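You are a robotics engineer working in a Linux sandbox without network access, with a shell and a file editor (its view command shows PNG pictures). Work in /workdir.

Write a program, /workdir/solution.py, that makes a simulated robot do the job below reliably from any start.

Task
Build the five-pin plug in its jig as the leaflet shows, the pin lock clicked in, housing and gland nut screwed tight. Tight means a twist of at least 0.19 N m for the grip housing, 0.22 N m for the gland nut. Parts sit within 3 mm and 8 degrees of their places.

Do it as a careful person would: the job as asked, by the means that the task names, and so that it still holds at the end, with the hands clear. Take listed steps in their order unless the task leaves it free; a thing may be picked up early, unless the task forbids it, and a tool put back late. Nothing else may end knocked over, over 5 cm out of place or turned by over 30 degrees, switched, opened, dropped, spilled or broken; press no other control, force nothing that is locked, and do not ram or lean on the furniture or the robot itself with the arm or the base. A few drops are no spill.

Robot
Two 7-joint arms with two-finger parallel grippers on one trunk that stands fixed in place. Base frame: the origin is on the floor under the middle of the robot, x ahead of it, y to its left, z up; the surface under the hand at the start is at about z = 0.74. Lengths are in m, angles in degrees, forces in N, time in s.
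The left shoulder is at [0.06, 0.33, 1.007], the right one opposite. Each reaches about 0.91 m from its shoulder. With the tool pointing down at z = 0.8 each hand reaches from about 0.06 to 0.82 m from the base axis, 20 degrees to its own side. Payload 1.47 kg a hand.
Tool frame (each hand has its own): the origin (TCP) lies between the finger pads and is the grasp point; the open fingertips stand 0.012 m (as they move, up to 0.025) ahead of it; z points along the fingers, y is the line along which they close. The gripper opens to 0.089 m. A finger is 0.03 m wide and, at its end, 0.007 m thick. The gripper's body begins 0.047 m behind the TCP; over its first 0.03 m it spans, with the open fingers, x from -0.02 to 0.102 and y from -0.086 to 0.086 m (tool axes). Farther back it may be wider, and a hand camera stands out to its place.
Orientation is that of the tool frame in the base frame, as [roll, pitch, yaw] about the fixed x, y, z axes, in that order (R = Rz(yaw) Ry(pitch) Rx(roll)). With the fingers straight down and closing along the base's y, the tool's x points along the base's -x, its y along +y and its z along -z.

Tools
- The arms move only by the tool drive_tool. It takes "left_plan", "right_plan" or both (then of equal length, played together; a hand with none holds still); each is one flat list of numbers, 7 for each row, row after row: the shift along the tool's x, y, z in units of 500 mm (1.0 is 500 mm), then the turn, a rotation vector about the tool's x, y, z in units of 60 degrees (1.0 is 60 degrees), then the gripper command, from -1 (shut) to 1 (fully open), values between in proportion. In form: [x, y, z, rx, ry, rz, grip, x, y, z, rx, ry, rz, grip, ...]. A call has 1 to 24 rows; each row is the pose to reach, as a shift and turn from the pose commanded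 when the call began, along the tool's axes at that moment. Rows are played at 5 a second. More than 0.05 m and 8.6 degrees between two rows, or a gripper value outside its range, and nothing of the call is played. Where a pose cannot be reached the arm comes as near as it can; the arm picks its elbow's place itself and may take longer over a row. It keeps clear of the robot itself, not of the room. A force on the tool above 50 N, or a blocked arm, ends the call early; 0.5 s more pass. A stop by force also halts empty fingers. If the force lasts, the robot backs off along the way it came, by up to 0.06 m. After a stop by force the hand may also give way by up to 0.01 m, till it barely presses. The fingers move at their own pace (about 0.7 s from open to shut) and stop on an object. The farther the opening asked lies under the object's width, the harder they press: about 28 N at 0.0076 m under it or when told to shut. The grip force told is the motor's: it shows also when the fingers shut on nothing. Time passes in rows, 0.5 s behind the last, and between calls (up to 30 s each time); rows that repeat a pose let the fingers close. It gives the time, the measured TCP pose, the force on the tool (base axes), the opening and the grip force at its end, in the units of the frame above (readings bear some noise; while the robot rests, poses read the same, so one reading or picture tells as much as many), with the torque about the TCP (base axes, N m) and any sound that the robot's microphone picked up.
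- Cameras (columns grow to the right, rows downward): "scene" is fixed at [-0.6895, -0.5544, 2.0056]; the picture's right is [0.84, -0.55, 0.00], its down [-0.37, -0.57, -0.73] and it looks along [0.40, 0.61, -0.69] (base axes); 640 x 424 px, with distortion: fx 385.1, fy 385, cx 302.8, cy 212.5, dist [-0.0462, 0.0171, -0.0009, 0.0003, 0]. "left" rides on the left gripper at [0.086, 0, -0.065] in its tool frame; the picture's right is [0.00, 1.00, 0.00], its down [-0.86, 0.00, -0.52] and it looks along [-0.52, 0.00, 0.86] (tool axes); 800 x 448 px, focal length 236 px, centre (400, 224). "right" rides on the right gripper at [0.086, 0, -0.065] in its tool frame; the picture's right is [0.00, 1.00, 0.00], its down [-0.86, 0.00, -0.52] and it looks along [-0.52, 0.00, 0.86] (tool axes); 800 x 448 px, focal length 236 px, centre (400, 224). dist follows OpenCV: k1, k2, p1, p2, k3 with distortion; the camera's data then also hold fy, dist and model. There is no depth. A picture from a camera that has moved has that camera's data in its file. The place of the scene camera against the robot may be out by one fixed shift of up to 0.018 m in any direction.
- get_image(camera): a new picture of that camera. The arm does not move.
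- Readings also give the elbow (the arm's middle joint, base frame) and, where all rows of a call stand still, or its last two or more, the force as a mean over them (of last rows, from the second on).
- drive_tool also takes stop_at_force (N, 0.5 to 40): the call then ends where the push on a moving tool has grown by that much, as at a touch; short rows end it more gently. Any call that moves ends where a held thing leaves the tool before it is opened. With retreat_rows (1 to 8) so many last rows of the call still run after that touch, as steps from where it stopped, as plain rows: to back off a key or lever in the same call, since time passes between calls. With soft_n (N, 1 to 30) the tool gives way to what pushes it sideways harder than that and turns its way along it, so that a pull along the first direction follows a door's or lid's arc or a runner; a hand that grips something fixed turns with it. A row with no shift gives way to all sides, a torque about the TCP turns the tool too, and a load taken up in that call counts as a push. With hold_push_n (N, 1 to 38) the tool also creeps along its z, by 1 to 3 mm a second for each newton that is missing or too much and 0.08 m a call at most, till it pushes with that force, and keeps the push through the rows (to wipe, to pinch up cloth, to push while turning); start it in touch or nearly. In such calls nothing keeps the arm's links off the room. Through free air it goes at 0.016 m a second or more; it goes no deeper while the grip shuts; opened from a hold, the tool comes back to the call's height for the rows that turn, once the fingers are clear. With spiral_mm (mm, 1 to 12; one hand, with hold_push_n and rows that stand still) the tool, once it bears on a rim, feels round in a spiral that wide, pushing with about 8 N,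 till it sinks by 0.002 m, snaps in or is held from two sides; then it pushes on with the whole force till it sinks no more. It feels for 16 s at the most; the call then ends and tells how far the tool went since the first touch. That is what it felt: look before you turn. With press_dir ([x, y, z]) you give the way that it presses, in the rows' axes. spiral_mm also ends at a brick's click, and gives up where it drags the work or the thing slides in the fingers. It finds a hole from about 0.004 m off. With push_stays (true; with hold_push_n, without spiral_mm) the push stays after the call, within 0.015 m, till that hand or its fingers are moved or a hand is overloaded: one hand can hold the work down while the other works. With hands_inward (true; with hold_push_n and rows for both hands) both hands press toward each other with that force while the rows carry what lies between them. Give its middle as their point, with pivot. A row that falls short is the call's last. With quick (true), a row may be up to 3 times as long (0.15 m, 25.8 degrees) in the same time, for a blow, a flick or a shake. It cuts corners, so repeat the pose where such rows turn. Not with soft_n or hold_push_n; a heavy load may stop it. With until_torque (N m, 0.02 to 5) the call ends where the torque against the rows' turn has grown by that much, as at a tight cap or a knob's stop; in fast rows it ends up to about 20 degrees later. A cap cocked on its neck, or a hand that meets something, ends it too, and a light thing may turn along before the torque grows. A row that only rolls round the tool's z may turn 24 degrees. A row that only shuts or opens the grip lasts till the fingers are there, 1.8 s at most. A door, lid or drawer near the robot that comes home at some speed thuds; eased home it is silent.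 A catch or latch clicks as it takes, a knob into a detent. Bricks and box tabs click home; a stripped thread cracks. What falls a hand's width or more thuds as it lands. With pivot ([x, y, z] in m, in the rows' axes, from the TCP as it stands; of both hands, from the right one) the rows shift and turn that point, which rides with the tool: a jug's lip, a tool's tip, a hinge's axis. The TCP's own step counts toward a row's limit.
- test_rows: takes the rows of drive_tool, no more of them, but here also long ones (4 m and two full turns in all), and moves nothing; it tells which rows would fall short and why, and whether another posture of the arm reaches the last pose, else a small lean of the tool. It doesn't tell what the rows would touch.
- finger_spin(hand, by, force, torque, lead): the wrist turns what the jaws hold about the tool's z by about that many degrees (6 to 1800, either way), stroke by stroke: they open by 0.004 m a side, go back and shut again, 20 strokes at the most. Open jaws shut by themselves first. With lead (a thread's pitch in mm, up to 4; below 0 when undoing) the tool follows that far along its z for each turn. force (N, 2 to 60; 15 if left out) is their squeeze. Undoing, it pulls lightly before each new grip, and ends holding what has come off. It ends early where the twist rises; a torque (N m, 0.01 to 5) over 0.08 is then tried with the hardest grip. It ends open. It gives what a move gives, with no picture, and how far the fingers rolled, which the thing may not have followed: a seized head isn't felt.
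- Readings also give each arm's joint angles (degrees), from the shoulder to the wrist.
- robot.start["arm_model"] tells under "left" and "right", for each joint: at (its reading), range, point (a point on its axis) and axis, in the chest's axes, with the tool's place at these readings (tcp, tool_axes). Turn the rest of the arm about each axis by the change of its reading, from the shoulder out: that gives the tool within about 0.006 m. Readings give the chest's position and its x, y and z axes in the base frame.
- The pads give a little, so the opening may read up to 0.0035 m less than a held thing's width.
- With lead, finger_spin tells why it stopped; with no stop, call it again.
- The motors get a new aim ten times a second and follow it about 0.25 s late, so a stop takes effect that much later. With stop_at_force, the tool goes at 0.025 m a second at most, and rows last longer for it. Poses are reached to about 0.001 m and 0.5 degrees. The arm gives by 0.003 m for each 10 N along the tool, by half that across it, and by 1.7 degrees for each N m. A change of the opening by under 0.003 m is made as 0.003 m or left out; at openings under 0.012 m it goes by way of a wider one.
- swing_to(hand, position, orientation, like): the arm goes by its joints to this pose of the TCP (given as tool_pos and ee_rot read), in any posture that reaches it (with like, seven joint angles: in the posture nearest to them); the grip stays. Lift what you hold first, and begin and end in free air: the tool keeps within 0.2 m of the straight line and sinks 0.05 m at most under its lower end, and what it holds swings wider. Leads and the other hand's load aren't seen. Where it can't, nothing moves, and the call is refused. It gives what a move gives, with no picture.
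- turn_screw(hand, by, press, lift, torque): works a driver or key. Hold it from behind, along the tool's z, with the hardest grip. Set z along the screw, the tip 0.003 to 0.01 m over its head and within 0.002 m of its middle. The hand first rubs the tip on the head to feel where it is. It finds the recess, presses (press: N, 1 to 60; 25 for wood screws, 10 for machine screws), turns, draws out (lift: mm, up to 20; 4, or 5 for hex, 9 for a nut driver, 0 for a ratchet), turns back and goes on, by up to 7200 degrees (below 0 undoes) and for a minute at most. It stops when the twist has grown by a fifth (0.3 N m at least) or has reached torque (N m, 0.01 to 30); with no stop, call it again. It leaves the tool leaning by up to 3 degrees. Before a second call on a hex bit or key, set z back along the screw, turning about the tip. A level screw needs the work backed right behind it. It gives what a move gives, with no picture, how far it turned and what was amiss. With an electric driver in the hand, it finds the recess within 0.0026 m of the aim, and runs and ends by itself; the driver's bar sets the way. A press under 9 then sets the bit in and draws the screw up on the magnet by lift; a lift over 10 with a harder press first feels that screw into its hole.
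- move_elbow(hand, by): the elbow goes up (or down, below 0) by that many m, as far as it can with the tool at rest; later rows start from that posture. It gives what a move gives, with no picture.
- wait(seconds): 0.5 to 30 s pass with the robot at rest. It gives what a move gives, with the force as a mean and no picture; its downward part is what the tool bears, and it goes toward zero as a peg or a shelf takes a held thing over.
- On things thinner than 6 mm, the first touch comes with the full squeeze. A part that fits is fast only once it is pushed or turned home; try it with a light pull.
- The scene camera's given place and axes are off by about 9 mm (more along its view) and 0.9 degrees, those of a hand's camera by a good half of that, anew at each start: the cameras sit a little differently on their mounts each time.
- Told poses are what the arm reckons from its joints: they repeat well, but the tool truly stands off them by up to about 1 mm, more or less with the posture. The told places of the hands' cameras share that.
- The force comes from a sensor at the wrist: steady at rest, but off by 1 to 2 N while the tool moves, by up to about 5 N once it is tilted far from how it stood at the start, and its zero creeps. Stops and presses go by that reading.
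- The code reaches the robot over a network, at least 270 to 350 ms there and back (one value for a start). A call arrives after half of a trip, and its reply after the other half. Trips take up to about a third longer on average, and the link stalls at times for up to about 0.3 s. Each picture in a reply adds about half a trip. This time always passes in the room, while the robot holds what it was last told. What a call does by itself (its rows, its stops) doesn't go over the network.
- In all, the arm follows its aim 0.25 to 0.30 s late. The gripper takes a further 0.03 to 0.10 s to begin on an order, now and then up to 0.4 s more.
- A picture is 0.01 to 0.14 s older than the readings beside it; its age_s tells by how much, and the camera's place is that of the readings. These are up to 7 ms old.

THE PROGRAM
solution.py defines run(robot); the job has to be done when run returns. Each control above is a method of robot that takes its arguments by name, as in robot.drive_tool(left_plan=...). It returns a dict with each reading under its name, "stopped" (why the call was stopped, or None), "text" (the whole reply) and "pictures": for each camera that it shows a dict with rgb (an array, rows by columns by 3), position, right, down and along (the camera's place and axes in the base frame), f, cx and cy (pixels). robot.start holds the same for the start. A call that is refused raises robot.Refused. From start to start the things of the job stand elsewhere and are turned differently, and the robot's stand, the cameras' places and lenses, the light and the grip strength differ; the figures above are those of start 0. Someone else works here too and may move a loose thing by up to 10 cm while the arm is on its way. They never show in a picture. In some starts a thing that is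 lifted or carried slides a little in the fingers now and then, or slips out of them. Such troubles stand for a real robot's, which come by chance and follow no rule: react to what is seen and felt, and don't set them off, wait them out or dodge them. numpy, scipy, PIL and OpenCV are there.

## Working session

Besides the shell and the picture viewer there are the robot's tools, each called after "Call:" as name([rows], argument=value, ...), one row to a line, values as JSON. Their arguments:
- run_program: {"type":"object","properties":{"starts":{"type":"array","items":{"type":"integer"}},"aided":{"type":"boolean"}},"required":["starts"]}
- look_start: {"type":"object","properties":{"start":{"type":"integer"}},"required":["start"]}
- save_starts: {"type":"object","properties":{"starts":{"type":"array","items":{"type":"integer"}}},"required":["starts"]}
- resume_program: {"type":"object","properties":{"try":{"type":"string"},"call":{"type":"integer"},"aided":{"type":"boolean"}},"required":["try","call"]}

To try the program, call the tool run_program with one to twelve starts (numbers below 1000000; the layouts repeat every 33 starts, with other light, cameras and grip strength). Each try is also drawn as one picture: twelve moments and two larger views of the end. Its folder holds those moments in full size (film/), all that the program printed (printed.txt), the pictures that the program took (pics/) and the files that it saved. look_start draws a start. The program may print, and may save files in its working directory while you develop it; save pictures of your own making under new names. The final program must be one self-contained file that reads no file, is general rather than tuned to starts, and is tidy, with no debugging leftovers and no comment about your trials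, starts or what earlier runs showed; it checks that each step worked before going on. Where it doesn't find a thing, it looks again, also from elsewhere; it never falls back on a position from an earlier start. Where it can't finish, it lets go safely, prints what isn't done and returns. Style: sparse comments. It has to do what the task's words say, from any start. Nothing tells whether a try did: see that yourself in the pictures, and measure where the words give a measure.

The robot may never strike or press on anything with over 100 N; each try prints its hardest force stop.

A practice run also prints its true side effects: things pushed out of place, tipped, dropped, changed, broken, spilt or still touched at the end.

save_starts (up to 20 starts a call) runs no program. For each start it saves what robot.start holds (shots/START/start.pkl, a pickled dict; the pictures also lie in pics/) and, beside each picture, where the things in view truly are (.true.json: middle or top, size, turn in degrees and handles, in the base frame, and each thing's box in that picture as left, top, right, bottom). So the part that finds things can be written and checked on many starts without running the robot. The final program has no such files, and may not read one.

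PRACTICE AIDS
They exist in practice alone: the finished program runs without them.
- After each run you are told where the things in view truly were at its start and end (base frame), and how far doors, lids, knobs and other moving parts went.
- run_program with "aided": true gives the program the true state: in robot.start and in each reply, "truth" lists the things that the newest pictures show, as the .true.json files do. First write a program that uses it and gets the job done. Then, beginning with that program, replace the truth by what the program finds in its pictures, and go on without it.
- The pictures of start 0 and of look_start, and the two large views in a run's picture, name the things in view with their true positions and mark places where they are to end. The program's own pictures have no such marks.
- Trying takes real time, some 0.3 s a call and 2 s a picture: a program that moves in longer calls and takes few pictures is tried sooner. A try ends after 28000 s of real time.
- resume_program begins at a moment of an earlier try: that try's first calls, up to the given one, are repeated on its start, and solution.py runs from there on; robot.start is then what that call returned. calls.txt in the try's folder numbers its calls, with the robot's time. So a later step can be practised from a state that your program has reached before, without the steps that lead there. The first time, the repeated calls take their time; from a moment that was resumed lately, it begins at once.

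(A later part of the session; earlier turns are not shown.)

```bash
cd /workdir; wc -l src/*.py; cat mk.sh; cat src/a_geometry.py src/b_shapes.py
```

```text
  142 src/a_geometry.py
  122 src/b_shapes.py
  313 src/c_vision.py
  238 src/d_arm.py
  157 src/e_plan.py
  579 src/f_job.py
 1551 total
#!/bin/bash
# mk.sh dev|final
cd /workdir
if [ "$1" = dev ]; then cp v/stub.py solution.py; else cat src/[a-z]_*.py > solution.py; fi
"""Builds the five-pin plug in its jig. Lengths are in mm, angles in degrees, forces in N.

A "way" is a tool pose (x, y, z, yaw, pitch, roll); without roll the fingers close along a level line.
A part's frame has its origin at the foot, z along the axis and x toward the rib or green mark.
"""
import heapq
import itertools
from contextlib import suppress
from functools import partial

import cv2
import numpy as np
from scipy.optimize import least_squares
from scipy.spatial.transform import Rotation

TABLE = 740.0
UP = np.array([0, 0, 1.0])


class Trouble(Exception):
    pass


# ---------------------------------------------------------------- geometry

def turn(x=0.0, y=0.0, z=0.0):
    return Rotation.from_rotvec([x, y, z], degrees=True).as_matrix()


def rotation_of(axes):
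    return Rotation.from_matrix(axes).as_rotvec(degrees=True)


def frame(axes=np.eye(3), origin=(0, 0, 0)):
    pose = np.eye(4)
    pose[:3, :3], pose[:3, 3] = axes, origin
    return pose


def apply(pose, points):
    return points @ pose[:3, :3].T + pose[:3, 3]


def unapply(pose, points):
    return (points - pose[:3, 3]) @ pose[:3, :3]


def unit(v):
    return v / np.maximum(np.linalg.norm(v, axis=-1, keepdims=True), 1e-9)


def wrap(angle):
    return (angle + 180) % 360 - 180


def bearing(v):
    return np.degrees(np.arctan2(v[..., 1], v[..., 0]))


def heading(angle):
    a = np.radians(angle)
    return np.stack([np.cos(a), np.sin(a), 0 * a], -1)


def tilt_of(pose):
    return np.degrees(np.arccos(np.clip(pose[2, 2], -1, 1)))


def ways_at(points, yaw=0.0, pitch=0.0, roll=0.0):
    return np.stack(np.broadcast_arrays(*np.moveaxis(np.asarray(points, float), -1, 0), yaw, pitch, roll), -1)


def tool_axes(yaw, pitch=0.0, roll=0.0):
    """At yaw 0 the camera is on the robot's side and a positive pitch points the fingers away from it."""
    yaw, pitch, roll = np.broadcast_arrays(yaw, pitch, roll)
    ahead, a, b = heading(yaw), np.radians(pitch)[..., None], np.radians(roll)[..., None]
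    up = np.cos(b) * UP - np.sin(b) * heading(yaw + 90)
    x, z = -np.cos(a) * ahead - np.sin(a) * up, np.sin(a) * ahead - np.cos(a) * up
    return np.stack([x, np.cross(z, x), z], -1)


def axes_of(ways):
    return tool_axes(*np.moveaxis(ways[..., 3:], -1, 0))


def tool_frame(way):
    return frame(axes_of(way), way[:3])


def raised(ways, height):
    """Higher by that much, square to the line along which the fingers close."""
    return ways - height * ways_at(tool_axes(ways[..., 3], 0, ways[..., 5])[..., 2])


def between(a, b, step, swing):
    """Ways from a to b, without a."""
    count = max(np.linalg.norm((b - a)[:3]) / step, np.linalg.norm((b - a)[3:]) / swing)
    return np.linspace(a, b, int(count) + 2)[1:]


def combinations(*choices):
    return np.array(list(itertools.product(*choices))).T


def box_distance(points, low, high):
    gap = np.maximum(np.subtract(low, points), points - high)
    return np.linalg.norm(np.maximum(gap, 0), axis=-1) + np.minimum(gap.max(-1), 0)


def box_points(low, high, step):
    ticks = [np.linspace(a, b, int(abs(b - a) / step) + 2) for a, b in zip(low, high)]
    points = np.stack(np.meshgrid(*ticks), -1).reshape(-1, 3)
    return points[((points == low) | (points == high)).any(1)]


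def circle(radius, z, count=24, centre=(0, 0, 0)):
    return radius * heading((np.arange(count) + 0.5) * 360 / count) + z * UP + centre


# ---------------------------------------------------------------- the hand

def fingertip(opening):
    """How far the fingertips stand ahead of the TCP."""
    return float(np.interp(opening, [22, 45, 67, 89], [24.5, 22.5, 18.5, 12.2]))


def finger_boxes(opening):
    tip, y = fingertip(opening), opening / 2
    knuckle, level = np.interp(opening, [0, 44, 89], [52, 72, 86]), np.interp(opening, [0, 44, 89], [-34, -42, -47])
    boxes = [((-15, y, tip - 5), (15, y + 8, tip)), ((-15, y, tip - 45), (15, y + 14, tip - 5)),
             ((-8, y, level), (8, (y + 14 + knuckle) / 2, tip - 42)), ((-8, y, -90), (8, knuckle, level))]
    return boxes + [((a[0], -b[1], a[2]), (b[0], -a[1], b[2])) for a, b in boxes]


HAND_BOXES = [((-20, -52, -85), (20, 52, -43)), ((-38, -48, -190), (38, 48, -85)),
              ((-58, -16, -118), (-38, 16, -82)), ((80, -22, -100), (110, 22, -60)),
              ((38, -16, -130), (95, 16, -88))]
BODY_POINTS = np.vstack([box_points(*box, 22) for box in HAND_BOXES] + [circle(65, z, 10) for z in (-195, -240, -285)])


def hand_points(opening):
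    return np.vstack([box_points(*box, 8 if box[1][0] > 10 else 18) for box in finger_boxes(opening)] + [BODY_POINTS])


# ---------------------------------------------------------------- the things

class Shape:
    """A turned body: (radius, height) outlines, further visible circles and lines, and how it is gripped.

    rests: tilts at which it can lie; leans: tilts from which it sinks to the nearest of these; zones: heights
    between which the pads can take it, the first for putting it in; low: how near its foot the fingers may come then.
    """

    def __init__(self, name, colour, outer, inner=(), holes=(), lines=(), rests=(0,), leans=(), zones=((0, 0),), low=0):
        self.name, self.colour, self.rests, self.leans, self.low = name, colour, rests, leans, low
        self.zone, *self.other_zones = zones
        self.outer, self.inner = np.array(outer, float), np.array(inner, float).reshape(-1, 2)
        self.holes, self.lines = holes, lines
        self.radius, self.height = self.outer.max(0)
        self.middle = UP * self.height / 2
        self.rings = np.array([circle(r, z) for r, z in self.outer])
        heights = np.r_[self.outer[:, 1], np.arange(5, self.height, 9)]
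        self.skin = np.vstack([circle(self.radius_at(z), z, 14) for z in heights])

    def radius_at(self, z):
        return np.interp(z, self.outer[:, 1] + 1e-3 * np.arange(len(self.outer)), self.outer[:, 0])

    def distance(self, points):
        r, z = np.hypot(points[..., 0], points[..., 1]), points[..., 2]
        best = np.full(r.shape, np.inf)
        for (r0, z0), (r1, z1) in zip(self.outer, self.outer[1:]):
            if z1 > z0:
                out, over = r - np.interp(z, [z0, z1], [r0, r1]), np.maximum(z0 - z, z - z1)
                gap = np.hypot(np.maximum(out, 0), np.maximum(over, 0)) + np.minimum(np.maximum(out, over), 0)
                best = np.minimum(best, gap)
        return best

    def contains(self, points):
        r, z = np.hypot(points[..., 0], points[..., 1]), points[..., 2]
        bore = np.interp(z, self.inner[:, 1], self.inner[:, 0], 0, 0) if len(self.inner) else 0
        return (z > 0.05) & (z < self.height - 0.05) & (r < self.radius_at(z) - 0.1) & (r > bore + 0.1)

    def resting(self, middle, tilt=0.0, toward=0.0):
        axes = turn(z=toward) @ turn(y=tilt)
        origin = np.r_[middle[:2], 0] - axes @ self.middle
        origin[2] = TABLE - (self.outer[:, 1] * axes[2, 2] - self.outer[:, 0] * abs(np.sin(np.radians(tilt)))).min()
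        return frame(axes, origin)

    def edges(self, eye, keyed):
        """Points and directions of the edges that show from eye."""
        rims = [(r, z, np.zeros(3)) for r, z in np.vstack([self.outer, self.inner])] + list(self.holes if keyed else ())
        points, along = [], []
        for r, z, centre in rims:
            ring = circle(1, 0, int(np.clip(2.5 * r, 14, 60)))
            points.append(centre + r * ring + z * UP)
            along.append(np.cross(UP, ring))
        lines = list(self.lines if keyed else ())
        for (r0, z0), (r1, z1) in zip(self.outer, self.outer[1:]):
            if z1 - z0 > 4:
                cosine = (r0 + (r1 - r0) * (eye[2] - z0) / (z1 - z0)) / max(np.hypot(*eye[:2]), 1e-6)
                for sign in (-1, 1) if abs(cosine) < 1 else ():
                    out = heading(bearing(eye) + sign * np.degrees(np.arccos(cosine)))
                    lines.append((r0 * out + z0 * UP, r1 * out + z1 * UP))
        for a, b in lines:
            run = np.linspace(a, b, int(np.linalg.norm(np.subtract(a, b)) / 3) + 3)[1:-1]
            points.append(run)
            along.append(np.tile(unit(np.subtract(b, a)), (len(run), 1)))
        points, along = np.vstack(points), np.vstack(along)
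        rays = points[:, None] + unit(eye - points)[:, None] * np.geomspace(1.2, 110, 45)[:, None]
        shown = ~self.contains(rays).any(1)
        return points[shown], along[shown]


def rectangle(x, y, z):
    corners = [np.array(c, float) for c in ((x, y, z), (-x, y, z), (-x, -y, z), (x, -y, z))]
    return list(zip(corners, corners[1:] + corners[:1]))


PIN_CIRCLE = 15 * heading(72.0 * np.arange(5))
JIG = Shape('jig', 'dark', [(45.5, 12), (45.5, 34)], [(32.3, 12), (32.3, 32.5), (33.8, 34)], lines=rectangle(55, 65, 12))
SHELL = Shape('front shell', 'red', [(31.5, 0), (31.5, 50), (26.3, 50), (26.3, 68)], [(24, 58), (24, 68)],
              holes=[(4.7, 58, c) for c in PIN_CIRCLE[1:]] + [(5.3, 58, PIN_CIRCLE[0]), (8, 58, PIN_CIRCLE[0])],
              rests=(0, 90, 180), zones=((32, 49.5), (2, 20), (51, 68)), low=31)
EARTH = Shape('earth pin', 'brass', [(3.5, 0), (3.5, 55), (7.5, 55), (7.5, 57.5), (6, 57.5), (6, 79)], [(4, 62), (4, 79)],
              rests=(86,), leans=(60,), zones=((64, 79), (25, 50), (2, 25)), low=48)
PIN = Shape('brass pin', 'brass', [(2.5, 0), (2.5, 50), (6.25, 50), (6.25, 52.5), (5, 52.5), (5, 74)], [(2.7, 60), (2.7, 74)],
            rests=(86,), leans=(60,), zones=((59, 74), (25, 45), (2, 25)), low=44)
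LOCK = Shape('pin lock', 'dark', [(23.8, 0), (23.8, 5), (6, 5), (6, 39)],
             holes=[(5.2, 5, c) for c in PIN_CIRCLE[1:]] + [(6.4, 5, PIN_CIRCLE[0]), (8.6, 5, PIN_CIRCLE[0])],
             rests=(0, 117.6), leans=(40,), zones=((14, 39), (0, 5)), low=23)
HOUSING = Shape('grip housing', 'white', [(30.6, 0), (30.6, 30), (25.1, 42), (22.7, 78), (16.4, 85.4), (16.4, 105)],
                [(27.7, 0), (27.7, 20), (12.7, 85), (12.7, 105)], rests=(99.4, 0, 180), zones=((52, 78), (4, 29), (87, 105)), low=30)
SEAL = Shape('cord seal', 'dark', [(12, 0), (12, 20.5)], [(6.3, 0), (6.3, 20.5)], rests=(0, 90), zones=((3, 20.5),), low=10.5)
RING = Shape('clamp ring', 'brass', [(15.6, 0), (15.6, 14)], [(13.5, 0), (12.3, 1.4), (12.3, 14)], rests=(0, 90), zones=((3, 14),), low=2)
NUT = Shape('gland nut', 'red', [(21, 0), (21, 26.5), (17, 32)], [(17, 0), (17, 26), (9.25, 28), (9.25, 32)],
            rests=(0, 90, 180), zones=((4, 26),), low=3)


class Bench:
    """What the hands have to keep clear of; things holds the pose of each part that is known and not in a hand."""

    def __init__(self, jig, rack, leaflet):
        self.jig, self.rack, self.leaflet = jig, rack, leaflet
        self.things = {}

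    def gaps(self, points, skip=None):
        """The distance of each point from all but the table; exact only when near."""
        sheet = unapply(self.leaflet, points)
        face = sheet @ unit(np.array([-265.0, 0, 140]))
        gaps = np.maximum(box_distance(sheet, (0, -212, -50), (195, 212, 267)), face)
        blocks = [(self.jig, 90, lambda p: np.minimum(JIG.distance(p), box_distance(p, (-55, -65, 0), (55, 65, 12)))),
                  (self.rack, 105, lambda p: np.minimum(box_distance(p, (-14, -78, 0), (14, 78, 36)),
                                                        box_distance(p, (-20, -98, 0), (20, 98, 8))))]
        blocks += [(pose, np.hypot(part.shape.radius, part.shape.height), part.shape.distance)
                   for part, pose in self.things.items() if part is not skip]
        for pose, size, distance in blocks:
            near = ((points - pose[:3, 3]) ** 2).sum(-1) < (size + 30) ** 2
            gaps[near] = np.minimum(gaps[near], distance(unapply(pose, points[near])))
        return gaps

    def clearance(self, ways, body, skip=None):
        """For each way, how far the body's points keep from the things and from the table."""
        points = body @ axes_of(ways).transpose(0, 2, 1) + ways[:, None, :3]
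        return self.gaps(points, skip).min(1), points[..., 2].min(1) - TABLE
```

```bash
cd /workdir; cat src/c_vision.py
```

```text
# ---------------------------------------------------------------- seeing

class View:
    """A hand camera's picture, with its colours scaled to the teal of the bench."""

    def __init__(self, arm, picture, tool, opening):
        self.arm, self.tool, self.opening = arm, tool, opening
        self.focal, self.centre = picture['f'], np.array([picture['cx'], picture['cy']]) - 0.5
        image = cv2.GaussianBlur(np.asarray(picture['rgb'], np.float32), (0, 0), 0.6) + 1
        r, g, b = image.transpose(2, 0, 1)
        teal = (g > 1.4 * r) & (b > 1.25 * r) & (b > 0.75 * g) & (b < 1.35 * g) & (g > 50)
        if teal.sum() > 5000:
            arm.gain = np.float32([60, 135, 130]) / np.median(image[teal], axis=0)
        self.image = image * arm.gain
        r, g, b = self.image.transpose(2, 0, 1)
        self.teal = (r < 0.6 * g) & (b > 0.78 * g)
        self.green = np.clip(1.2 - (np.maximum(r, 1.3 * b) + 5) / g, 0, 0.3) / 0.3
        red = (r > 1.3 * g) & (b > 0.62 * g)
        brass = (b < 0.72 * g) & ~red
        plain = ~(self.teal | red | brass)
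        black = ((g < 42) & ~red) | (self.green > 0.9)
        self.masks = {'red': [red], 'brass': [brass], 'white': [plain & (g > 100), plain & (g > 145)],
                      'dark': [black | (plain & (g < 95) & (r < 1.1 * g)), black | (plain & (g < 68) & (r < 1.1 * g))]}
        self.renew()

    def renew(self):
        self.camera, self.solids = self.tool @ self.arm.mount, {}
        hand = np.zeros(self.teal.shape, np.uint8)
        for low, high in finger_boxes(self.opening) + HAND_BOXES[:1]:
            corners = self.project(apply(self.tool, box_points(np.add(low, -1), np.add(high, 1), 500)))
            cv2.fillConvexPoly(hand, cv2.convexHull(corners.astype(np.int32)), 1)
        self.free = hand == 0

    def project(self, points):
        q = unapply(self.camera, points)
        return q[..., :2] / np.maximum(q[..., 2:], 5) * self.focal + self.centre

    def on_level(self, pixel, z):
        ray = self.camera[:3, :3] @ np.r_[(pixel - self.centre) / self.focal, 1]
        return self.camera[:3, 3] + ray * (z - self.camera[2, 3]) / min(ray[2], -0.05)

    def sample(self, mask, points):
        """What a mask says where these points appear; nothing outside the picture."""
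        u, v = np.moveaxis(np.round(self.project(points)).astype(int), -1, 0)
        inside = (u >= 3) & (u < mask.shape[1] - 3) & (v >= 3) & (v < mask.shape[0] - 3)
        return mask[v * inside, u * inside] * inside

    def patches(self, colour):
        """The masks of a colour, tidied and with their holes filled, each with its outlines."""
        if colour not in self.solids:
            self.solids[colour] = []
            for mask in self.masks[colour]:
                mask = (mask & self.free).astype(np.uint8)
                if colour != 'brass':
                    mask = cv2.morphologyEx(mask, cv2.MORPH_OPEN, np.ones((3, 3)))
                mask = cv2.morphologyEx(mask, cv2.MORPH_CLOSE, np.ones((3, 3)))
                outlines = cv2.findContours(mask, cv2.RETR_EXTERNAL, cv2.CHAIN_APPROX_NONE)[0]
                cv2.drawContours(mask, outlines, -1, 1, -1)
                self.solids[colour].append((mask > 0, outlines))
        return self.solids[colour]

    def silhouette(self, shape, pose):
        rings = self.project(apply(pose, shape.rings))
        low, high = rings.min((0, 1)), rings.max((0, 1))
        if max(high - low) > 400 or min(high) < 0 or (low > self.free.shape[::-1]).any():
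            return None, None
        corner = low.astype(int) - 20
        patch = np.zeros((high.astype(int) + 20 - corner)[::-1], np.uint8)
        rings = np.round((rings - corner) * 8).astype(np.int32)
        for i in range(len(rings) - 1):
            cv2.fillConvexPoly(patch, cv2.convexHull(rings[i:i + 2].reshape(-1, 2)), 1, shift=3)
        return patch, corner

    def hide(self, shape, pose):
        patch, corner = self.silhouette(shape, pose)
        if patch is not None:
            self.free &= ~window(cv2.dilate(patch, np.ones((7, 7))) > 0, -corner, self.free.shape)

    def overlap(self, shape, pose):
        """How well the outline meets a patch of the part's colour (0 to 1), or None if it is out of sight."""
        patch, corner = self.silhouette(shape, pose)
        if patch is None:
            return None
        body = (patch > 0) & window(self.free, corner, patch.shape)
        if body.sum() < 0.75 * patch.sum():
            return None
        near = cv2.distanceTransform(1 - patch, cv2.DIST_L2, 3) < 2 + 0.2 * np.sqrt(patch.sum())
        masks = [window(mask, corner, patch.shape) for mask, _ in self.patches(shape.colour)]
        return max((body & mask).sum() / (body | (mask & near)).sum() for mask in masks)

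    def coloured(self, shape, pose, floor):
        """The share of a part's near side, above floor, that shows its colour. Holes look dark too, so then the top must."""
        points = apply(pose, 0.9 * shape.skin + 0.1 * shape.middle)
        sides = [unit(shape.skin[:, :2]) @ unit(unapply(pose, self.camera[:3, 3])[:2]) > 0.5]
        if shape.colour == 'dark':
            sides.append(points[:, 2] > points[:, 2].max() - 3)
        shown = self.sample(self.free, points) & (points[:, 2] > floor)
        matches = self.sample(self.masks[shape.colour][0], points) & shown
        return min(matches[side].sum() / max(shown[side].sum(), 1) for side in sides)

    def banded(self, pose):
        """How green an upright pin is where the earth pin has its band."""
        band = apply(pose, np.outer(np.linspace(63, 72, 8), UP)) + 5.5 * heading(bearing(self.camera[:3, 3] - pose[:3, 3]))
        return self.sample(np.clip(self.image[..., 1] / self.image[..., 0] - 1.3, 0, 0.7), band).mean()

    def guesses(self, shape, near=None):
        """A resting pose for every patch that could be this part."""
        found = []
        for outline in itertools.chain(*(outlines for _, outlines in self.patches(shape.colour))):
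            moments = cv2.moments(outline)
            area = moments['m00']
            for tilt in shape.rests if area > 25 else ():
                level = apply(shape.resting([0, 0], tilt), shape.middle)[2]
                spot = self.on_level(np.array([moments['m10'], moments['m01']]) / area, level)
                if not on_bench(spot) or (near is not None and np.hypot(*(spot - near)[:2]) > 130):
                    continue
                patch, _ = self.silhouette(shape, shape.resting(spot, tilt))
                if patch is None or not 0.35 < area / patch.sum() < 2.2:
                    continue

                def match(toward):
                    pose = shape.resting(spot, tilt, toward)
                    patch, corner = self.silhouette(shape, pose)
                    if patch is not None:
                        pose[:3, 3] += spot - self.on_level(np.argwhere(patch).mean(0)[::-1] + corner, level)
                    return self.overlap(shape, pose) or 0, toward, pose

                best = max(map(match, range(0, 360, 20) if tilt % 180 else [0]), key=first)
                if tilt % 180 and best[0] > 0.3:
                    best = max(map(match, best[1] + np.arange(-12, 13, 4)), key=first)
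                if best[0] > 0.45:
                    found.append(best[2])
        return found

    def measure(self, shape, pose, reach, floor):
        """Points of the part, each with the nearest strong edge in the picture: its pixel, normal and strength."""
        points, along = shape.edges(unapply(pose, self.camera[:3, 3]), keyed=tilt_of(pose) < 20)
        keep = self.sample(self.free, apply(pose, points)) & (apply(pose, points)[:, 2] > floor)
        points, along = points[keep], along[keep]
        if len(points) == 0:
            return points, points[:, :2], points[:, :2], points[:, 0]
        pixels = self.project(apply(pose, points))
        tangent = unit(self.project(apply(pose, points + 0.1 * along)) - pixels)
        normal = tangent[:, ::-1] * [-1, 1]
        steps = np.arange(-reach - 1, reach + 1.01, 0.5)
        lines = pixels[:, None] + steps[:, None] * normal[:, None]
        profile = sum(cv2.remap(self.image, (lines + k * tangent[:, None]).astype(np.float32), None, cv2.INTER_CUBIC)
                      for k in (-1, 0, 1)) / 3
        slope = np.linalg.norm(profile[:, 2:] - profile[:, :-2], axis=2)
        before, here, after, steps = slope[:, :-2], slope[:, 1:-1], slope[:, 2:], steps[2:-2]
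        score = here * ((here >= after) & (here > before)) * np.exp(-0.5 * (steps / reach) ** 2)
        best = np.arange(len(points)), score.argmax(1)
        offset = steps[best[1]] + 0.25 * (before - after)[best] / np.minimum((before - 2 * here + after)[best], -1e-3)
        strength = here[best] * (score[best] > 0)
        return points, pixels + np.clip(offset, -reach, reach)[:, None] * normal, normal, strength


def first(row):
    return row[0]


def second(row):
    return row[1]


def window(mask, corner, size):
    out = np.zeros(size, bool)
    (u, v), (u0, v0) = corner, np.maximum(corner, 0)
    part = mask[v0:max(v + size[0], 0), u0:max(u + size[1], 0)]
    out[v0 - v:v0 - v + part.shape[0], u0 - u:u0 - u + part.shape[1]] = part
    return out


def on_bench(point):
    return 220 < point[0] < 1000 and abs(point[1]) < 750


def locate(views, shape, near=None):
    """Resting poses of a part with their scores over all views, the best first."""
    ranked = []
    for pose in itertools.chain(*(view.guesses(shape, near) for view in views)):
        scores = sorted((s for s in (view.overlap(shape, pose) for view in views) if s is not None), reverse=True)
        ranked.append((0.5 * np.mean(scores) + 0.5 * np.mean(scores[:3]) - 0.1 / len(scores), pose))
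    return sorted(ranked, key=first, reverse=True)


ON_TABLE = (10, 10, 0.7, 0.5, 0.5, 10)
AFLOAT = (10, 10, 10, 1, 1, 10)


def fit(views, shape, pose, spread=ON_TABLE, reaches=(4, 3, 2, 1.5), axes=np.eye(3), floor=0, pivot=None):
    """Moves a pose till its edges meet those in the pictures; gives it with the share of edges met.

    spread is how far it may be off along and about the axes; edges below floor are left out.
    """
    start, pivot = pose, apply(pose, shape.middle) if pivot is None else pivot
    prior, change = np.diag(1 / np.array(spread, float) ** 2), np.zeros(6)
    for reach in reaches:
        edges = [view.measure(shape, pose, reach, floor) for view in views]
        for step in range(4):
            matrix, pull, met = prior.copy(), prior @ change, []
            for view, (points, pixels, normal, strength) in zip(views, edges):
                world = apply(pose, points)
                q = unapply(view.camera, world)
                error = ((view.project(world) - pixels) * normal).sum(1)
                slope = np.c_[normal, -(normal * q[:, :2]).sum(1) / q[:, 2]] * view.focal / q[:, 2:]
                lever = slope @ view.camera[:3, :3].T
                rows = np.hstack([lever @ axes, np.radians(np.cross(world - pivot, lever)) @ axes])
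                scale = max(0.35, reach / (3 + step))
                weight = np.clip(strength / 8 - 0.4, 0, 1) / (1 + (error / scale) ** 2) * 300 / max(len(points), 60)
                matrix += rows.T @ (rows * weight[:, None])
                pull += rows.T @ (error * weight)
                met.append((strength > 4) & (abs(error) < 0.8))
            change -= np.linalg.solve(matrix, pull)
            spin = turn(*axes @ change[3:])
            pose = frame(spin, pivot - spin @ pivot + axes @ change[:3]) @ start
    met = np.concatenate(met)
    return pose, met.mean() if len(met) > 15 else 0.0


def tumbled(views, shape, low, high, floor=0):
    """The pose in any attitude, within a box, in which a part best fills a patch of its colour in all views."""
    random = np.random.default_rng(0)

    def pose_of(x):
        axes = turn(z=bearing(x[3:])) @ turn(y=np.degrees(np.arccos(unit(x[3:])[2])))
        return frame(axes, x[:3] - axes @ shape.middle)

    def overlap(pose):
        return np.mean([view.overlap(shape, pose) or 0 for view in views])

    def scored(x):
        return overlap(pose_of(x)), x

    places = random.uniform(low, high, (100000, 3))
    masks = [np.uint8(view.patches(shape.colour)[0][0]) for view in views]
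    depths = [view.sample(cv2.distanceTransform(mask, cv2.DIST_L2, 3), places) for view, mask in zip(views, masks)]
    places = places[np.argsort(-np.min(depths, axis=0))[:800]]
    swarm = sorted(map(scored, np.c_[places, unit(places - random.permutation(places) + 0.1)]), key=first)[-24:]
    for scale in np.geomspace(1, 0.1, 100):
        steps = scale * random.normal(size=(24, 6)) * [5, 5, 5, 0.25, 0.25, 0.25]
        swarm = [max(row, scored(row[1] + step), key=first) for row, step in zip(swarm, steps)]
    starts = [pose_of(x * [1, 1, 1, way, way, way]) for _, x in sorted(swarm, key=first)[-12:] for way in (1, -1)]
    fits = [fit(views, shape, start, (4, 4, 4, 8, 8, 8), (6, 4, 3, 2, 1.5), floor=floor) for start in starts]
    return max(fits, key=lambda row: row[1] + 2 * overlap(row[0]) + 0.12 * row[0][2, 2])[0]


def solve_mount(told, sights, jig):
    """The camera's mount and the jig's pose that agree best with the sights: pairs of a view and the jig as it shows it."""
    pairs = [(view.tool, np.linalg.inv(view.camera) @ seen) for view, seen in sights]

    def poses(x):
        return told @ frame(turn(*x[3:6]), x[:3]), frame(turn(z=x[9]) @ jig[:3, :3], jig[:3, 3] + x[6:9])

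    def errors(x):
        mount, place = poses(x)
        rows = [x[:6] / [4, 4, 8, 0.6, 0.6, 0.6], [(place[2, 3] - TABLE) / 0.7]]
        for tool, seen in pairs:
            pose, doubt = tool @ mount @ seen, 0.5 * max(1, np.linalg.norm(seen[:3, 3]) / 200) ** 2
            rows.append((apply(pose, 25 * UP) - apply(place, 25 * UP)) / doubt)
            rows.append(rotation_of(pose[:3, :3] @ place[:3, :3].T) / [1, 1, 0.4] / doubt)
        return np.concatenate(rows)

    return poses(least_squares(errors, np.zeros(10), loss='soft_l1', f_scale=2).x)


def onto_brass(views, poses, span):
    """The level shift that lays upright pins best on the brass in the pictures, and how much of them it covers."""
    ticks = np.arange(-span, span + 0.1, 0.5)
    shifts = np.stack(np.meshgrid(ticks, ticks, [0]), -1).reshape(-1, 1, 3)
    points = np.vstack([apply(pose, np.outer(np.linspace(42, 74, 9), UP)) for pose in poses])
    cover = np.mean([view.sample(cv2.GaussianBlur(np.float32(view.masks['brass'][0] | (view.green > 0.5)), (0, 0), 2.5),
                                 points + shifts).mean(1) for view in views], axis=0)
    return shifts[cover.argmax(), 0], cover.max()


def key_turned(views, pose, height):
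    """The pose turned about its axis so that x points at the green ring, and how green that is."""
    angles = np.arange(0, 360, 2.0)
    rings = apply(pose, 15 * heading(angles)[:, None] + circle(7.2, height, 20))
    share = sum(view.sample(view.green, rings).mean(1) for view in views) / len(views)
    return pose @ frame(turn(z=bearing((share ** 4) @ heading(angles)))), share.max()


class BenchMap:
    """Where the bare teal top shows, seen from above."""
    CELL = 4.0

    def __init__(self, views):
        x, y = np.meshgrid(np.arange(220, 1060, self.CELL), np.arange(-760, 760, self.CELL), indexing='ij')
        self.grid = np.stack([x, y, np.full_like(x, TABLE)], -1)
        seen = sum(view.sample(view.free, self.grid).astype(float) for view in views)
        bare = sum(view.sample(view.free & view.teal, self.grid).astype(float) for view in views)
        self.bare = np.minimum(2 * bare / np.maximum(seen, 1), 1).astype(np.float32)
        self.seen = seen > 0

    def footprint(self, depth, width, open_back=False):
        """The pose of the best covered rectangle with bare top around it, and how well it stands out."""
        half = int(max(depth, width) / 2 / self.CELL) + 10
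        offsets = np.stack(np.mgrid[-half:half + 1, -half:half + 1], -1) * self.CELL
        found = []
        for angle in np.arange(-30, 31, 1.5):
            x, y = np.moveaxis(offsets @ turn(z=angle)[:2, :2], -1, 0)
            out = np.maximum(abs(x) - depth / 2, abs(y) - width / 2)
            inside, rim = (out <= 0) & (out > -24), (out > 0) & (out < 14)
            if open_back:
                rim &= x < depth / 2
            score = cv2.filter2D(self.bare, -1, (rim / rim.sum() - inside / inside.sum()).astype(np.float32))
            best = np.unravel_index(score.argmax(), score.shape)
            found.append((score[best], frame(turn(z=angle), self.grid[best])))
        return max(found, key=first)[::-1]
```

```bash
cd /workdir; cat src/d_arm.py src/e_plan.py
```

```text
# ---------------------------------------------------------------- moving

class Link:
    """The robot and its latest readings."""

    def __init__(self, robot):
        self.robot, self.state, self.snapped = robot, robot.start, False

    def call(self, control, **arguments):
        try:
            reply = getattr(self.robot, control)(**arguments)
        except self.robot.Refused as refusal:
            raise Trouble(f'{control} was refused: {refusal}')
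        if 'left_tool_pos' in reply:
            self.state = reply
        self.snapped |= 'snap' in (reply.get('heard') or '')
        return reply


class Arm:
    STRETCH = 644.0

    def __init__(self, link, side):
        self.link, self.side, self.sign = link, side, 1 if side == 'left' else -1
        start = link.robot.start
        self.shoulder = 1000 * (np.array(start['chest position']) + start['arm_model'][side]['point'][0])
        self.told_mount = frame(turn(y=-31.15) @ turn(z=90), (86, 0, -64.1))
        self.mount, self.offsets, self.gain = self.told_mount, [], np.ones(3, np.float32)
        self.asked, self.load, self.parked = 88.7, None, False
        self.aim = self.pose

    def read(self, name):
        return np.array(self.link.state[f'{self.side}_{name}'], float)

    @property
    def opening(self):
        return 1000 * float(self.read('width'))

    @property
    def pose(self):
        return frame(Rotation.from_euler('xyz', self.read('ee_rot'), degrees=True).as_matrix(), 1000 * self.read('tool_pos'))

    @property
    def way(self):
        pose = self.pose
        yaw, roll, pitch = Rotation.from_matrix(pose[:3, :3] @ tool_axes(0.0).T).as_euler('ZXY', degrees=True)
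        way = ways_at(pose[:3, 3], yaw, -pitch, roll if abs(roll) > 2 else 0)
        way[3] += 360 * np.round((self.sign * self.read('joint angles')[6] - self.posture(way)[3]) / 360)
        return way

    def posture(self, ways):
        """With the elbow up: the shoulder-to-wrist distance and the angles of the three wrist joints."""
        axes = axes_of(ways)
        x, z = axes[..., 0], axes[..., 2]
        flange = ways[..., :3] - 247 * z - self.shoulder
        forearm = unit(flange)
        for _ in range(5):
            out = unit(forearm - (forearm * z).sum(-1, keepdims=True) * z)
            wrist = flange - 76 * out
            stretch = np.linalg.norm(wrist, axis=-1)
            inner = np.arccos(np.clip((stretch ** 2 + 351.2 ** 2 - 297.7 ** 2) / (702.4 * stretch), -1, 1))
            rise = (np.arcsin(wrist[..., 2] / stretch) - inner - np.radians(12.75))[..., None]
            forearm = np.cos(rise) * heading(bearing(wrist)) + np.sin(rise) * UP
        twist = np.degrees(np.arccos(np.clip((unit(np.cross(forearm, z)) * heading(bearing(wrist) + 90)).sum(-1), -1, 1)))
        bend = np.degrees(np.arccos(np.clip((forearm * z).sum(-1), -1, 1)))
        roll = np.degrees(np.arctan2((np.cross(x, out) * z).sum(-1), (x * out).sum(-1)))
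        plain = ways[..., 3] - bearing(wrist) + 180
        return stretch, twist, bend, plain + wrap(roll - plain)

    def unwound(self, ways):
        """The same poses, with the yaw at which the last joint is within half a turn."""
        return ways - ways_at((0, 0, 0), 360 * np.round(self.posture(ways)[3] / 360))

    def strain(self, ways):
        """Grows toward 1 as the arm nears one of its limits."""
        stretch, twist, bend, roll = self.posture(ways)
        return np.max([1 + (stretch - self.STRETCH) / 25, 1 + (twist - 115) / 40, 1 + (20 - bend) / 15, 1 + (bend - 140) / 30,
                       1 + (abs(roll) - 167) / 20, 1 + (260 - stretch) / 50, 0 * roll], axis=0)

    def body(self):
        points = hand_points(self.opening)
        return points if self.load is None else np.vstack([points, apply(self.load[1], self.load[0].shape.skin)])

    def reckon(self, slack):
        """Keeps the pose from which rows count (the last one asked for) in line with the readings."""
        pose = self.pose
        swing, shift = rotation_of(self.aim[:3, :3] @ pose[:3, :3].T), self.aim[:3, 3] - pose[:3, 3]
        if abs(shift).max() > 4 or abs(swing).max() > 2:
            slack = 0
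        self.aim = frame(turn(*np.clip(swing, -slack / 2, slack / 2)) @ pose[:3, :3], pose[:3, 3] + np.clip(shift, -slack, slack))

    def drive(self, poses, **options):
        """Plays rows; true if a touch ended them as asked."""
        rows = []
        for step in np.linalg.inv(self.aim) @ poses:
            rows += [*step[:3, 3] / 500, *rotation_of(step[:3, :3]) / 60, self.asked / 44.35 - 1]
        reason = self.link.call('drive_tool', **{self.side + '_plan': list(map(float, rows))}, **options)['stopped'] or ''
        line, self.aim = unit(poses[-1][:3, 3] - self.aim[:3, 3]), poses[-1].copy()
        if reason:
            self.aim[:3, 3] += line * (line @ (self.pose[:3, 3] - self.aim[:3, 3]))
        self.reckon(4)
        if self.load is not None and ('left the tool' in reason or not self.holds()):
            part = self.load[0]
            self.release(self.opening + 10)
            raise Trouble(f'the {part.name} slipped out of the fingers')
        if reason and 'asked' not in reason and 'left the tool' not in reason:
            raise Trouble(f'the {self.side} hand was stopped: {reason}')
        return 'asked' in reason

    def stay(self, count, **options):
        return self.drive([self.aim] * count, **options)

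    def holds(self):
        return self.opening > 5 and self.read('grip_force') > 1.5

    def grip(self, opening):
        self.asked = float(np.clip(opening, 0, 88.7))
        self.stay(2)

    def release(self, opening):
        self.load = None
        self.grip(opening)

    def line(self, goal, step=35):
        ways = between(self.way, goal, step, 7.5)
        for part in np.array_split(ways, (len(ways) - 1) // 20 + 1):
            self.drive([tool_frame(way) for way in part])
            self.reckon(0.7)
            if self.miss(part[-1]) > 30:
                raise Trouble(f'the {self.side} arm does not reach its goal')

    def miss(self, goal):
        error = self.way - goal
        return max(abs(error[:3]).max(), 1.5 * abs(wrap(error[3:])).max())

    def go(self, goal, within=2.0, step=35):
        """A straight move, corrected till the tool is there."""
        for attempt in range(4):
            if self.miss(goal) < within and (attempt or within > 1):
                return
            self.line(goal, step)
        if self.miss(goal) > within + 1.5:
            raise Trouble(f'the {self.side} arm does not reach its goal')

    def withdraw(self, distance):
        way = self.way
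        self.line(way - distance * ways_at(axes_of(way)[:, 2]), 15)

    def spin(self, angle, lead, torque):
        """Screws what stands between the jaws; true if it took the torque."""
        reason = self.link.call('finger_spin', hand=self.side, by=angle, lead=lead, torque=torque)['stopped'] or ''
        self.asked = self.opening
        self.reckon(0)
        return 'torque asked for' in reason

    def feel(self, goal, force, step=3.0):
        """A slow straight move that ends at a touch; true if there was one."""
        start = self.way
        ways = between(np.where(abs(goal - start) < 1, goal, start), goal, step, 3)
        return any(self.drive([tool_frame(way) for way in part], stop_at_force=force)
                   for part in np.array_split(ways, (len(ways) - 1) // 22 + 1))

    def waypoints(self, start, goal, many):
        """Poses above and behind the two ends; if many, also beside them."""
        nodes, top = [start, goal], max(start[2], goal[2])
        for end in (start, goal):
            heights = [top + lift for lift in (-40, 0, 30, 65, 110, 170)] + [end[2] + lift for lift in (15, 40, 80) if many]
            inward = bearing(self.shoulder - end[:3])
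            moves = [(0, 0), (70, 0), (170, 0)] + list(itertools.product((60, 140), (-90, -50, 50, 90))) * many
            for z, (back, swing) in itertools.product(heights, moves):
                place = np.r_[end[:2], z] + back * heading(inward + swing)
                nodes += [ways_at(place, *end[3:])] + [ways_at(place, end[3])] * int(abs(end[4:]).max() > 12)
        return np.array(nodes)

    def route(self, goal, bench, many=False):
        """The shortest clear path to the goal by way of some waypoints."""
        start, body = self.way, self.body()
        nodes = self.waypoints(start, goal, many)
        gaps, heights = bench.clearance(nodes, body)
        margin, headroom = min(12, gaps[:2].min() - 1), min(20, heights[:2].min() - 1)
        strains = self.strain(nodes)
        usable = np.flatnonzero((gaps > margin) & (heights > headroom) & (strains <= 1))
        lengths = np.linalg.norm((nodes[:, None] - nodes) * [1, 1, 1, 0.6, 0.6, 0.6], axis=-1)

        def clear(a, b):
            ways = between(nodes[a], nodes[b], 10, 5)
            if self.strain(ways).max() > max(1.1, strains[a] + 0.05):
                return False
            gap, height = bench.clearance(ways, body)
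            away = np.minimum(*(np.hypot(*(ways - end)[:, :2].T) for end in (start, goal)))
            wanted = np.minimum(margin + away / 3, 12), np.minimum(headroom + away, 20 if self.load else 80)
            return (gap > wanted[0]).all() and (height > wanted[1]).all()

        queue, done = [(0.0, 0.0, [0])], set()
        while queue:
            _, cost, path = heapq.heappop(queue)
            here = path[-1]
            if here in done or (len(path) > 1 and not clear(*path[-2:])):
                continue
            if here == 1:
                return nodes[path[1:]]
            done.add(here)
            for other in set(usable) - done:
                total = cost + lengths[here, other] + 25
                heapq.heappush(queue, (total + lengths[other, 1], total, path + [other]))
        if not many:
            return self.route(goal, bench, True)
        raise Trouble(f'no clear path for the {self.side} hand')

    def travel(self, goal, bench, within=2.0):
        self.parked = False
        for way in self.route(goal, bench):
            self.go(way, 5.0)
        self.go(goal, within)

    def park(self, bench=None):
        """Out to the side, with the elbow up and the wrist unwound."""
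        if self.parked:
            return
        way = self.unwound(ways_at((360, 580 * self.sign, 1050), 180 + 40 * self.sign))
        if bench is not None:
            self.travel(way, bench, 5.0)
        if bench is None or abs(self.read('joint angles')[[2, 4]]).max() > 25:
            self.link.call('swing_to', hand=self.side, position=list(way[:3] / 1000), orientation=[180, 0, 40 * self.sign],
                           like=[-40, 0, 0, 110, 0, 70, 0])
            self.reckon(0)
        self.parked = True

    def look(self):
        """A picture; the camera's told place gives the tool's pose more finely than the readings do."""
        picture = self.link.call('get_image', camera=self.side)['pictures'][self.side]
        axes = Rotation.from_matrix(np.array([picture['right'], picture['down'], picture['along']]).T).as_matrix()
        tool = frame(axes, 1000 * np.array(picture['position'])) @ np.linalg.inv(self.told_mount)
        self.offsets.append(self.pose[:3, 3] - tool[:3, 3])
        tool[:3, 3] += np.median(self.offsets[:12], axis=0)
        return View(self, picture, tool, self.opening)


# ---------------------------------------------------------------- choosing poses

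YAWS = np.arange(0, 360, 10.0)
HOVER = 45.0


class Grasp:
    """A way at which an arm takes a part; taken is the point of the part's axis between the pads."""

    def __init__(self, arm, way, width, taken, cost):
        self.arm, self.way, self.width, self.taken, self.cost = arm, way, width, taken, cost


def opening_for(width):
    return min(width + (10 if width < 20 else 14), 88.7)


class Goal:
    """Where a part's foot is to go. With a key its x (if lying, its axis) has to point that way; lift is the room needed above."""

    def __init__(self, foot, key=None, tilt=0.0, lift=25.0, pitch_limit=72.0):
        self.foot, self.key, self.tilt, self.lift, self.pitch_limit = foot, key, tilt, lift, pitch_limit

    def ways(self, held, yaws=YAWS):
        """The ways that bring a part, held like this, to the goal."""
        upright, ways = np.degrees(np.arctan2(-held[0, 2], -held[2, 2])), []
        for pitch in {wrap(upright - self.tilt), wrap(upright + self.tilt)}:
            if self.key is not None:
                yaws = [self.key - bearing(tool_axes(0, pitch) @ held[:3, 2 if self.tilt else 0])]
            ways.append(ways_at(self.foot - tool_axes(yaws, pitch) @ held[:3, 3], yaws, pitch))
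        return np.vstack(ways)

    def way_near(self, held, near):
        way = min(self.ways(held, [near[3]]), key=lambda way: abs(wrap(way[4] - near[4])))
        way[3] = near[3] + wrap(way[3] - near[3])
        return way


def rate(arm, ways, body, bench, lifts, skip=None, least=2.5):
    """A cost for coming down to each way from above; infinite where reach or room is wanting."""
    strain = np.max([arm.strain(raised(ways, lift)) for lift in lifts], axis=0)
    cost = np.where(strain <= 1, 8 * strain ** 2 + 0.01 * abs(arm.posture(ways)[3]), np.inf)
    gap = np.full(len(ways), 20.0)
    for lift in lifts:
        alive = np.flatnonzero(np.isfinite(cost) & (gap > least))
        gap[alive] = np.minimum(gap[alive], bench.clearance(raised(ways[alive], lift), body, skip)[0])
    lowest = (axes_of(ways)[:, 2] @ body.T - 10 * (body[:, 2] < -42)).min(1) + ways[:, 2] - TABLE
    return np.where((gap > least) & (lowest > 0), cost + 0.08 * (20 - gap) ** 2, np.inf)


def grasp_ways(shape, pose, zone, low):
    """The ways at which the pads take enough of a zone without reaching below low, with a cost for each, and its width."""
    axis, lying = pose[:3, 2], 8 < tilt_of(pose) < 170
    heights = np.linspace(max(zone[0], low + 1), zone[1], 30)
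    width, length = 2 * shape.radius_at(heights).max(), np.ptp(heights)
    choices = YAWS, np.arange(-45, 46, 5), [0], [0]
    if lying:
        choices = bearing(axis) + np.array([0, 180]), np.arange(-70, 71, 5), (0, 8, -8, 16, -16, 25, -25), (0, 7, 14, -12)
    yaws, pitches, rolls, slides = combinations(*choices)
    axes, up, tip = tool_axes(yaws, pitches, rolls), -tool_axes(yaws, 0, rolls)[..., 2], fingertip(width)
    places = apply(pose, np.outer(heights.mean() + slides, UP)) - axes[..., 2] * (tip - min(length / 2, 13))
    corners = axes @ combinations((-15, 15), (-width / 2 - 14, width / 2 + 14), [tip])
    places += np.maximum(low - (places - pose[:3, 3]) @ axis - (axis @ corners).min(1), 0)[:, None] * axis
    places += up / up[:, 2:] * np.maximum(TABLE + 2 - places[:, 2] - corners[:, 2].min(1), 0)[:, None]
    core = (apply(pose, np.outer(heights, UP)) - places[:, None]) @ axes
    taken = ((abs(core[..., 0]) < 15) & (core[..., 2] < tip)).mean(1) * length
    usable = taken > 4
    for lift, gap in ((0, 2.5), (10, 4), (20, 4), (32, 4)):
        x, y, z = np.moveaxis((apply(pose, shape.skin) - (places + lift * up)[:, None]) @ axes, -1, 0)
        usable &= ~(((abs(x) < 17) & (z < tip + 1) & (abs(y) > width / 2 + gap)) | ((abs(x) < 24) & (z < -38))).any(1)
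    if shape is SHELL and tilt_of(pose) < 20:
        usable &= abs(axes[..., 1] @ pose[:3, 0]) < 0.75
    cost = np.maximum(10 - taken, 0) + 0.1 * abs(pitches) + 1.0 * abs(rolls) + 0.8 * abs(slides)
    cost += 0 if lying else 0.5 * np.maximum(abs(pitches) - 30, 0)
    order = [i for i in np.argsort(cost) if usable[i]]
    return ways_at(places, yaws, pitches, rolls)[order], cost[order], width


def choose_grasp(arms, bench, part, pose, goal, final=False):
    """The best grasp with which some hand can take a part and bring it to the goal (final: in the plug), or None."""
    shape, best = part.shape, Grasp(None, None, None, None, np.inf)
    low = shape.low if final else -99 if goal.tilt else 2
    for zone in [shape.zone] + ([] if final else shape.other_zones):
        all_ways, fitness, width = grasp_ways(shape, pose, zone, low)
        fitness, known = fitness + 15 * (zone != shape.zone), {}
        for start, arm in itertools.product(range(0, len(fitness), 120), arms):
            if fitness[start] >= best.cost:
                break
            ways = arm.unwound(all_ways[start:start + 120])
            costs = fitness[start:start + 120] + rate(arm, ways, hand_points(opening_for(width)), bench, (0, 20, HOVER), part)
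            for cost, way in sorted(zip(costs, ways), key=first):
                if cost >= best.cost:
                    break
                held = np.linalg.inv(tool_frame(way)) @ pose
                kind = arm, *np.round(held[[0, 2], 2], 1), *way[3 if goal.key is not None else 4:]
                if kind not in known:
                    there, more = choose_place(arm, bench, part, held, width, goal)
                    known[kind] = more + (1.0 if final else 0.1) * abs(there[4])
                if cost + known[kind] < best.cost:
                    best = Grasp(arm, way, width, UP * np.mean(zone), cost + known[kind])
    return best if best.arm else None


def choose_place(arm, bench, part, held, width, goal):
    ways = arm.unwound(goal.ways(held))
    costs, alive = np.full(len(ways), np.inf), abs(ways[:, 4]) <= goal.pitch_limit
    costs[alive] = rate(arm, ways[alive], hand_points(width + 12), bench, (0, goal.lift), part, least=0.5)
    costs += 0.01 * abs(ways[:, 3] - arm.way[3]) if arm.load else 0
    return ways[costs.argmin()], costs.min()


def viewpoint(arm, bench, point, yaws, skip=None, pitch=0.0, distance=90.0):
    """A way from which the camera has a clear, close view of a point, as near as can be to one of the yaws."""
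    all_yaws, pitches = combinations(YAWS, (-20, -10, 0, 10, 20, 30))
    aim = np.array([8, 0, distance])
    ways = arm.unwound(ways_at(point - tool_axes(all_yaws, pitches) @ aim, all_yaws, pitches))
    sight = np.linspace(arm.mount[:3, 3], aim, 12)[:-2]
    costs = rate(arm, ways, np.vstack([hand_points(arm.opening), sight]), bench, (0,), skip, least=8)
    costs += 0.3 * abs(wrap(all_yaws[:, None] - yaws)).min(1) + 0.3 * abs(pitches - pitch)
    costs += 0.02 * abs(ways[:, 3] - arm.way[3]) + 0.02 * abs(ways[:, 3] - np.mean(yaws))
    if not np.isfinite(costs.min()):
        raise Trouble(f'the {arm.side} hand has no place to look from')
    return ways[costs.argmin()]


def choose_push(arms, bench, part):
    """A hand and two ways between which its shut fingers sweep a part toward the open, or None."""
    skin = apply(bench.things[part], part.shape.skin)
    best, body, middle = (np.inf, None), hand_points(0), skin.mean(0)
    yaws, pitches, sides, backs = combinations((0, 90, 180, 270), (0, 8, -8, 20, -20), (0, 9, -9, 14, -14), (21, 36))
    for angle in np.arange(0, 360, 15.0):
        ahead = heading(angle)
        room = np.array([bench.gaps(skin + shift * ahead, part) for shift in (0, 12, 25, 50)]).clip(max=30)
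        gain = room[-1].mean() - room[0].mean()
        if gain < 2 or room.min() < min(room[0].min(), 0) - 3:
            continue
        places = middle + np.outer(((skin - middle) @ ahead).min() - backs, ahead) + np.outer(sides, heading(angle + 90))
        axes = tool_axes(angle + yaws, pitches)
        places[:, 2] = TABLE + 2 + 15 * abs(axes[:, 2, 0])
        for arm in arms:
            starts = arm.unwound(ways_at(places - fingertip(0) * axes[..., 2], angle + yaws, pitches))
            stroke = ways_at(np.outer(backs + 35, ahead))
            costs = rate(arm, starts, body, bench, (0, 20, HOVER), least=1.5) + 0.2 * (abs(pitches) + abs(sides) + backs) - 4 * gain
            for share in (0.35, 0.7, 1):
                costs += rate(arm, starts + share * stroke, body, bench, (0,), part, least=1.5) / 3
            i = costs.argmin()
            best = min(best, (costs[i], (arm, starts[i], starts[i] + stroke[i])), key=first)
    return best[1]


def search_pattern(step):
    """Rounds of offsets along the tool's level x and y and about z, the likeliest first."""
    near = [(0, 0, 0), (1, 0, 0), (-1, 0, 0), (0, 1, 0), (0, -1, 0)]
    far = [(0, 0, 0)] + [(*(0.6 + 0.45 * i ** 0.5) * heading(137.5 * i)[:2], (2, -2, 0)[i % 3]) for i in range(14)]
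    return [np.array(offsets) * [step, step, 1] for offsets in (near, far[:8], far[:1] + far[8:])]
```

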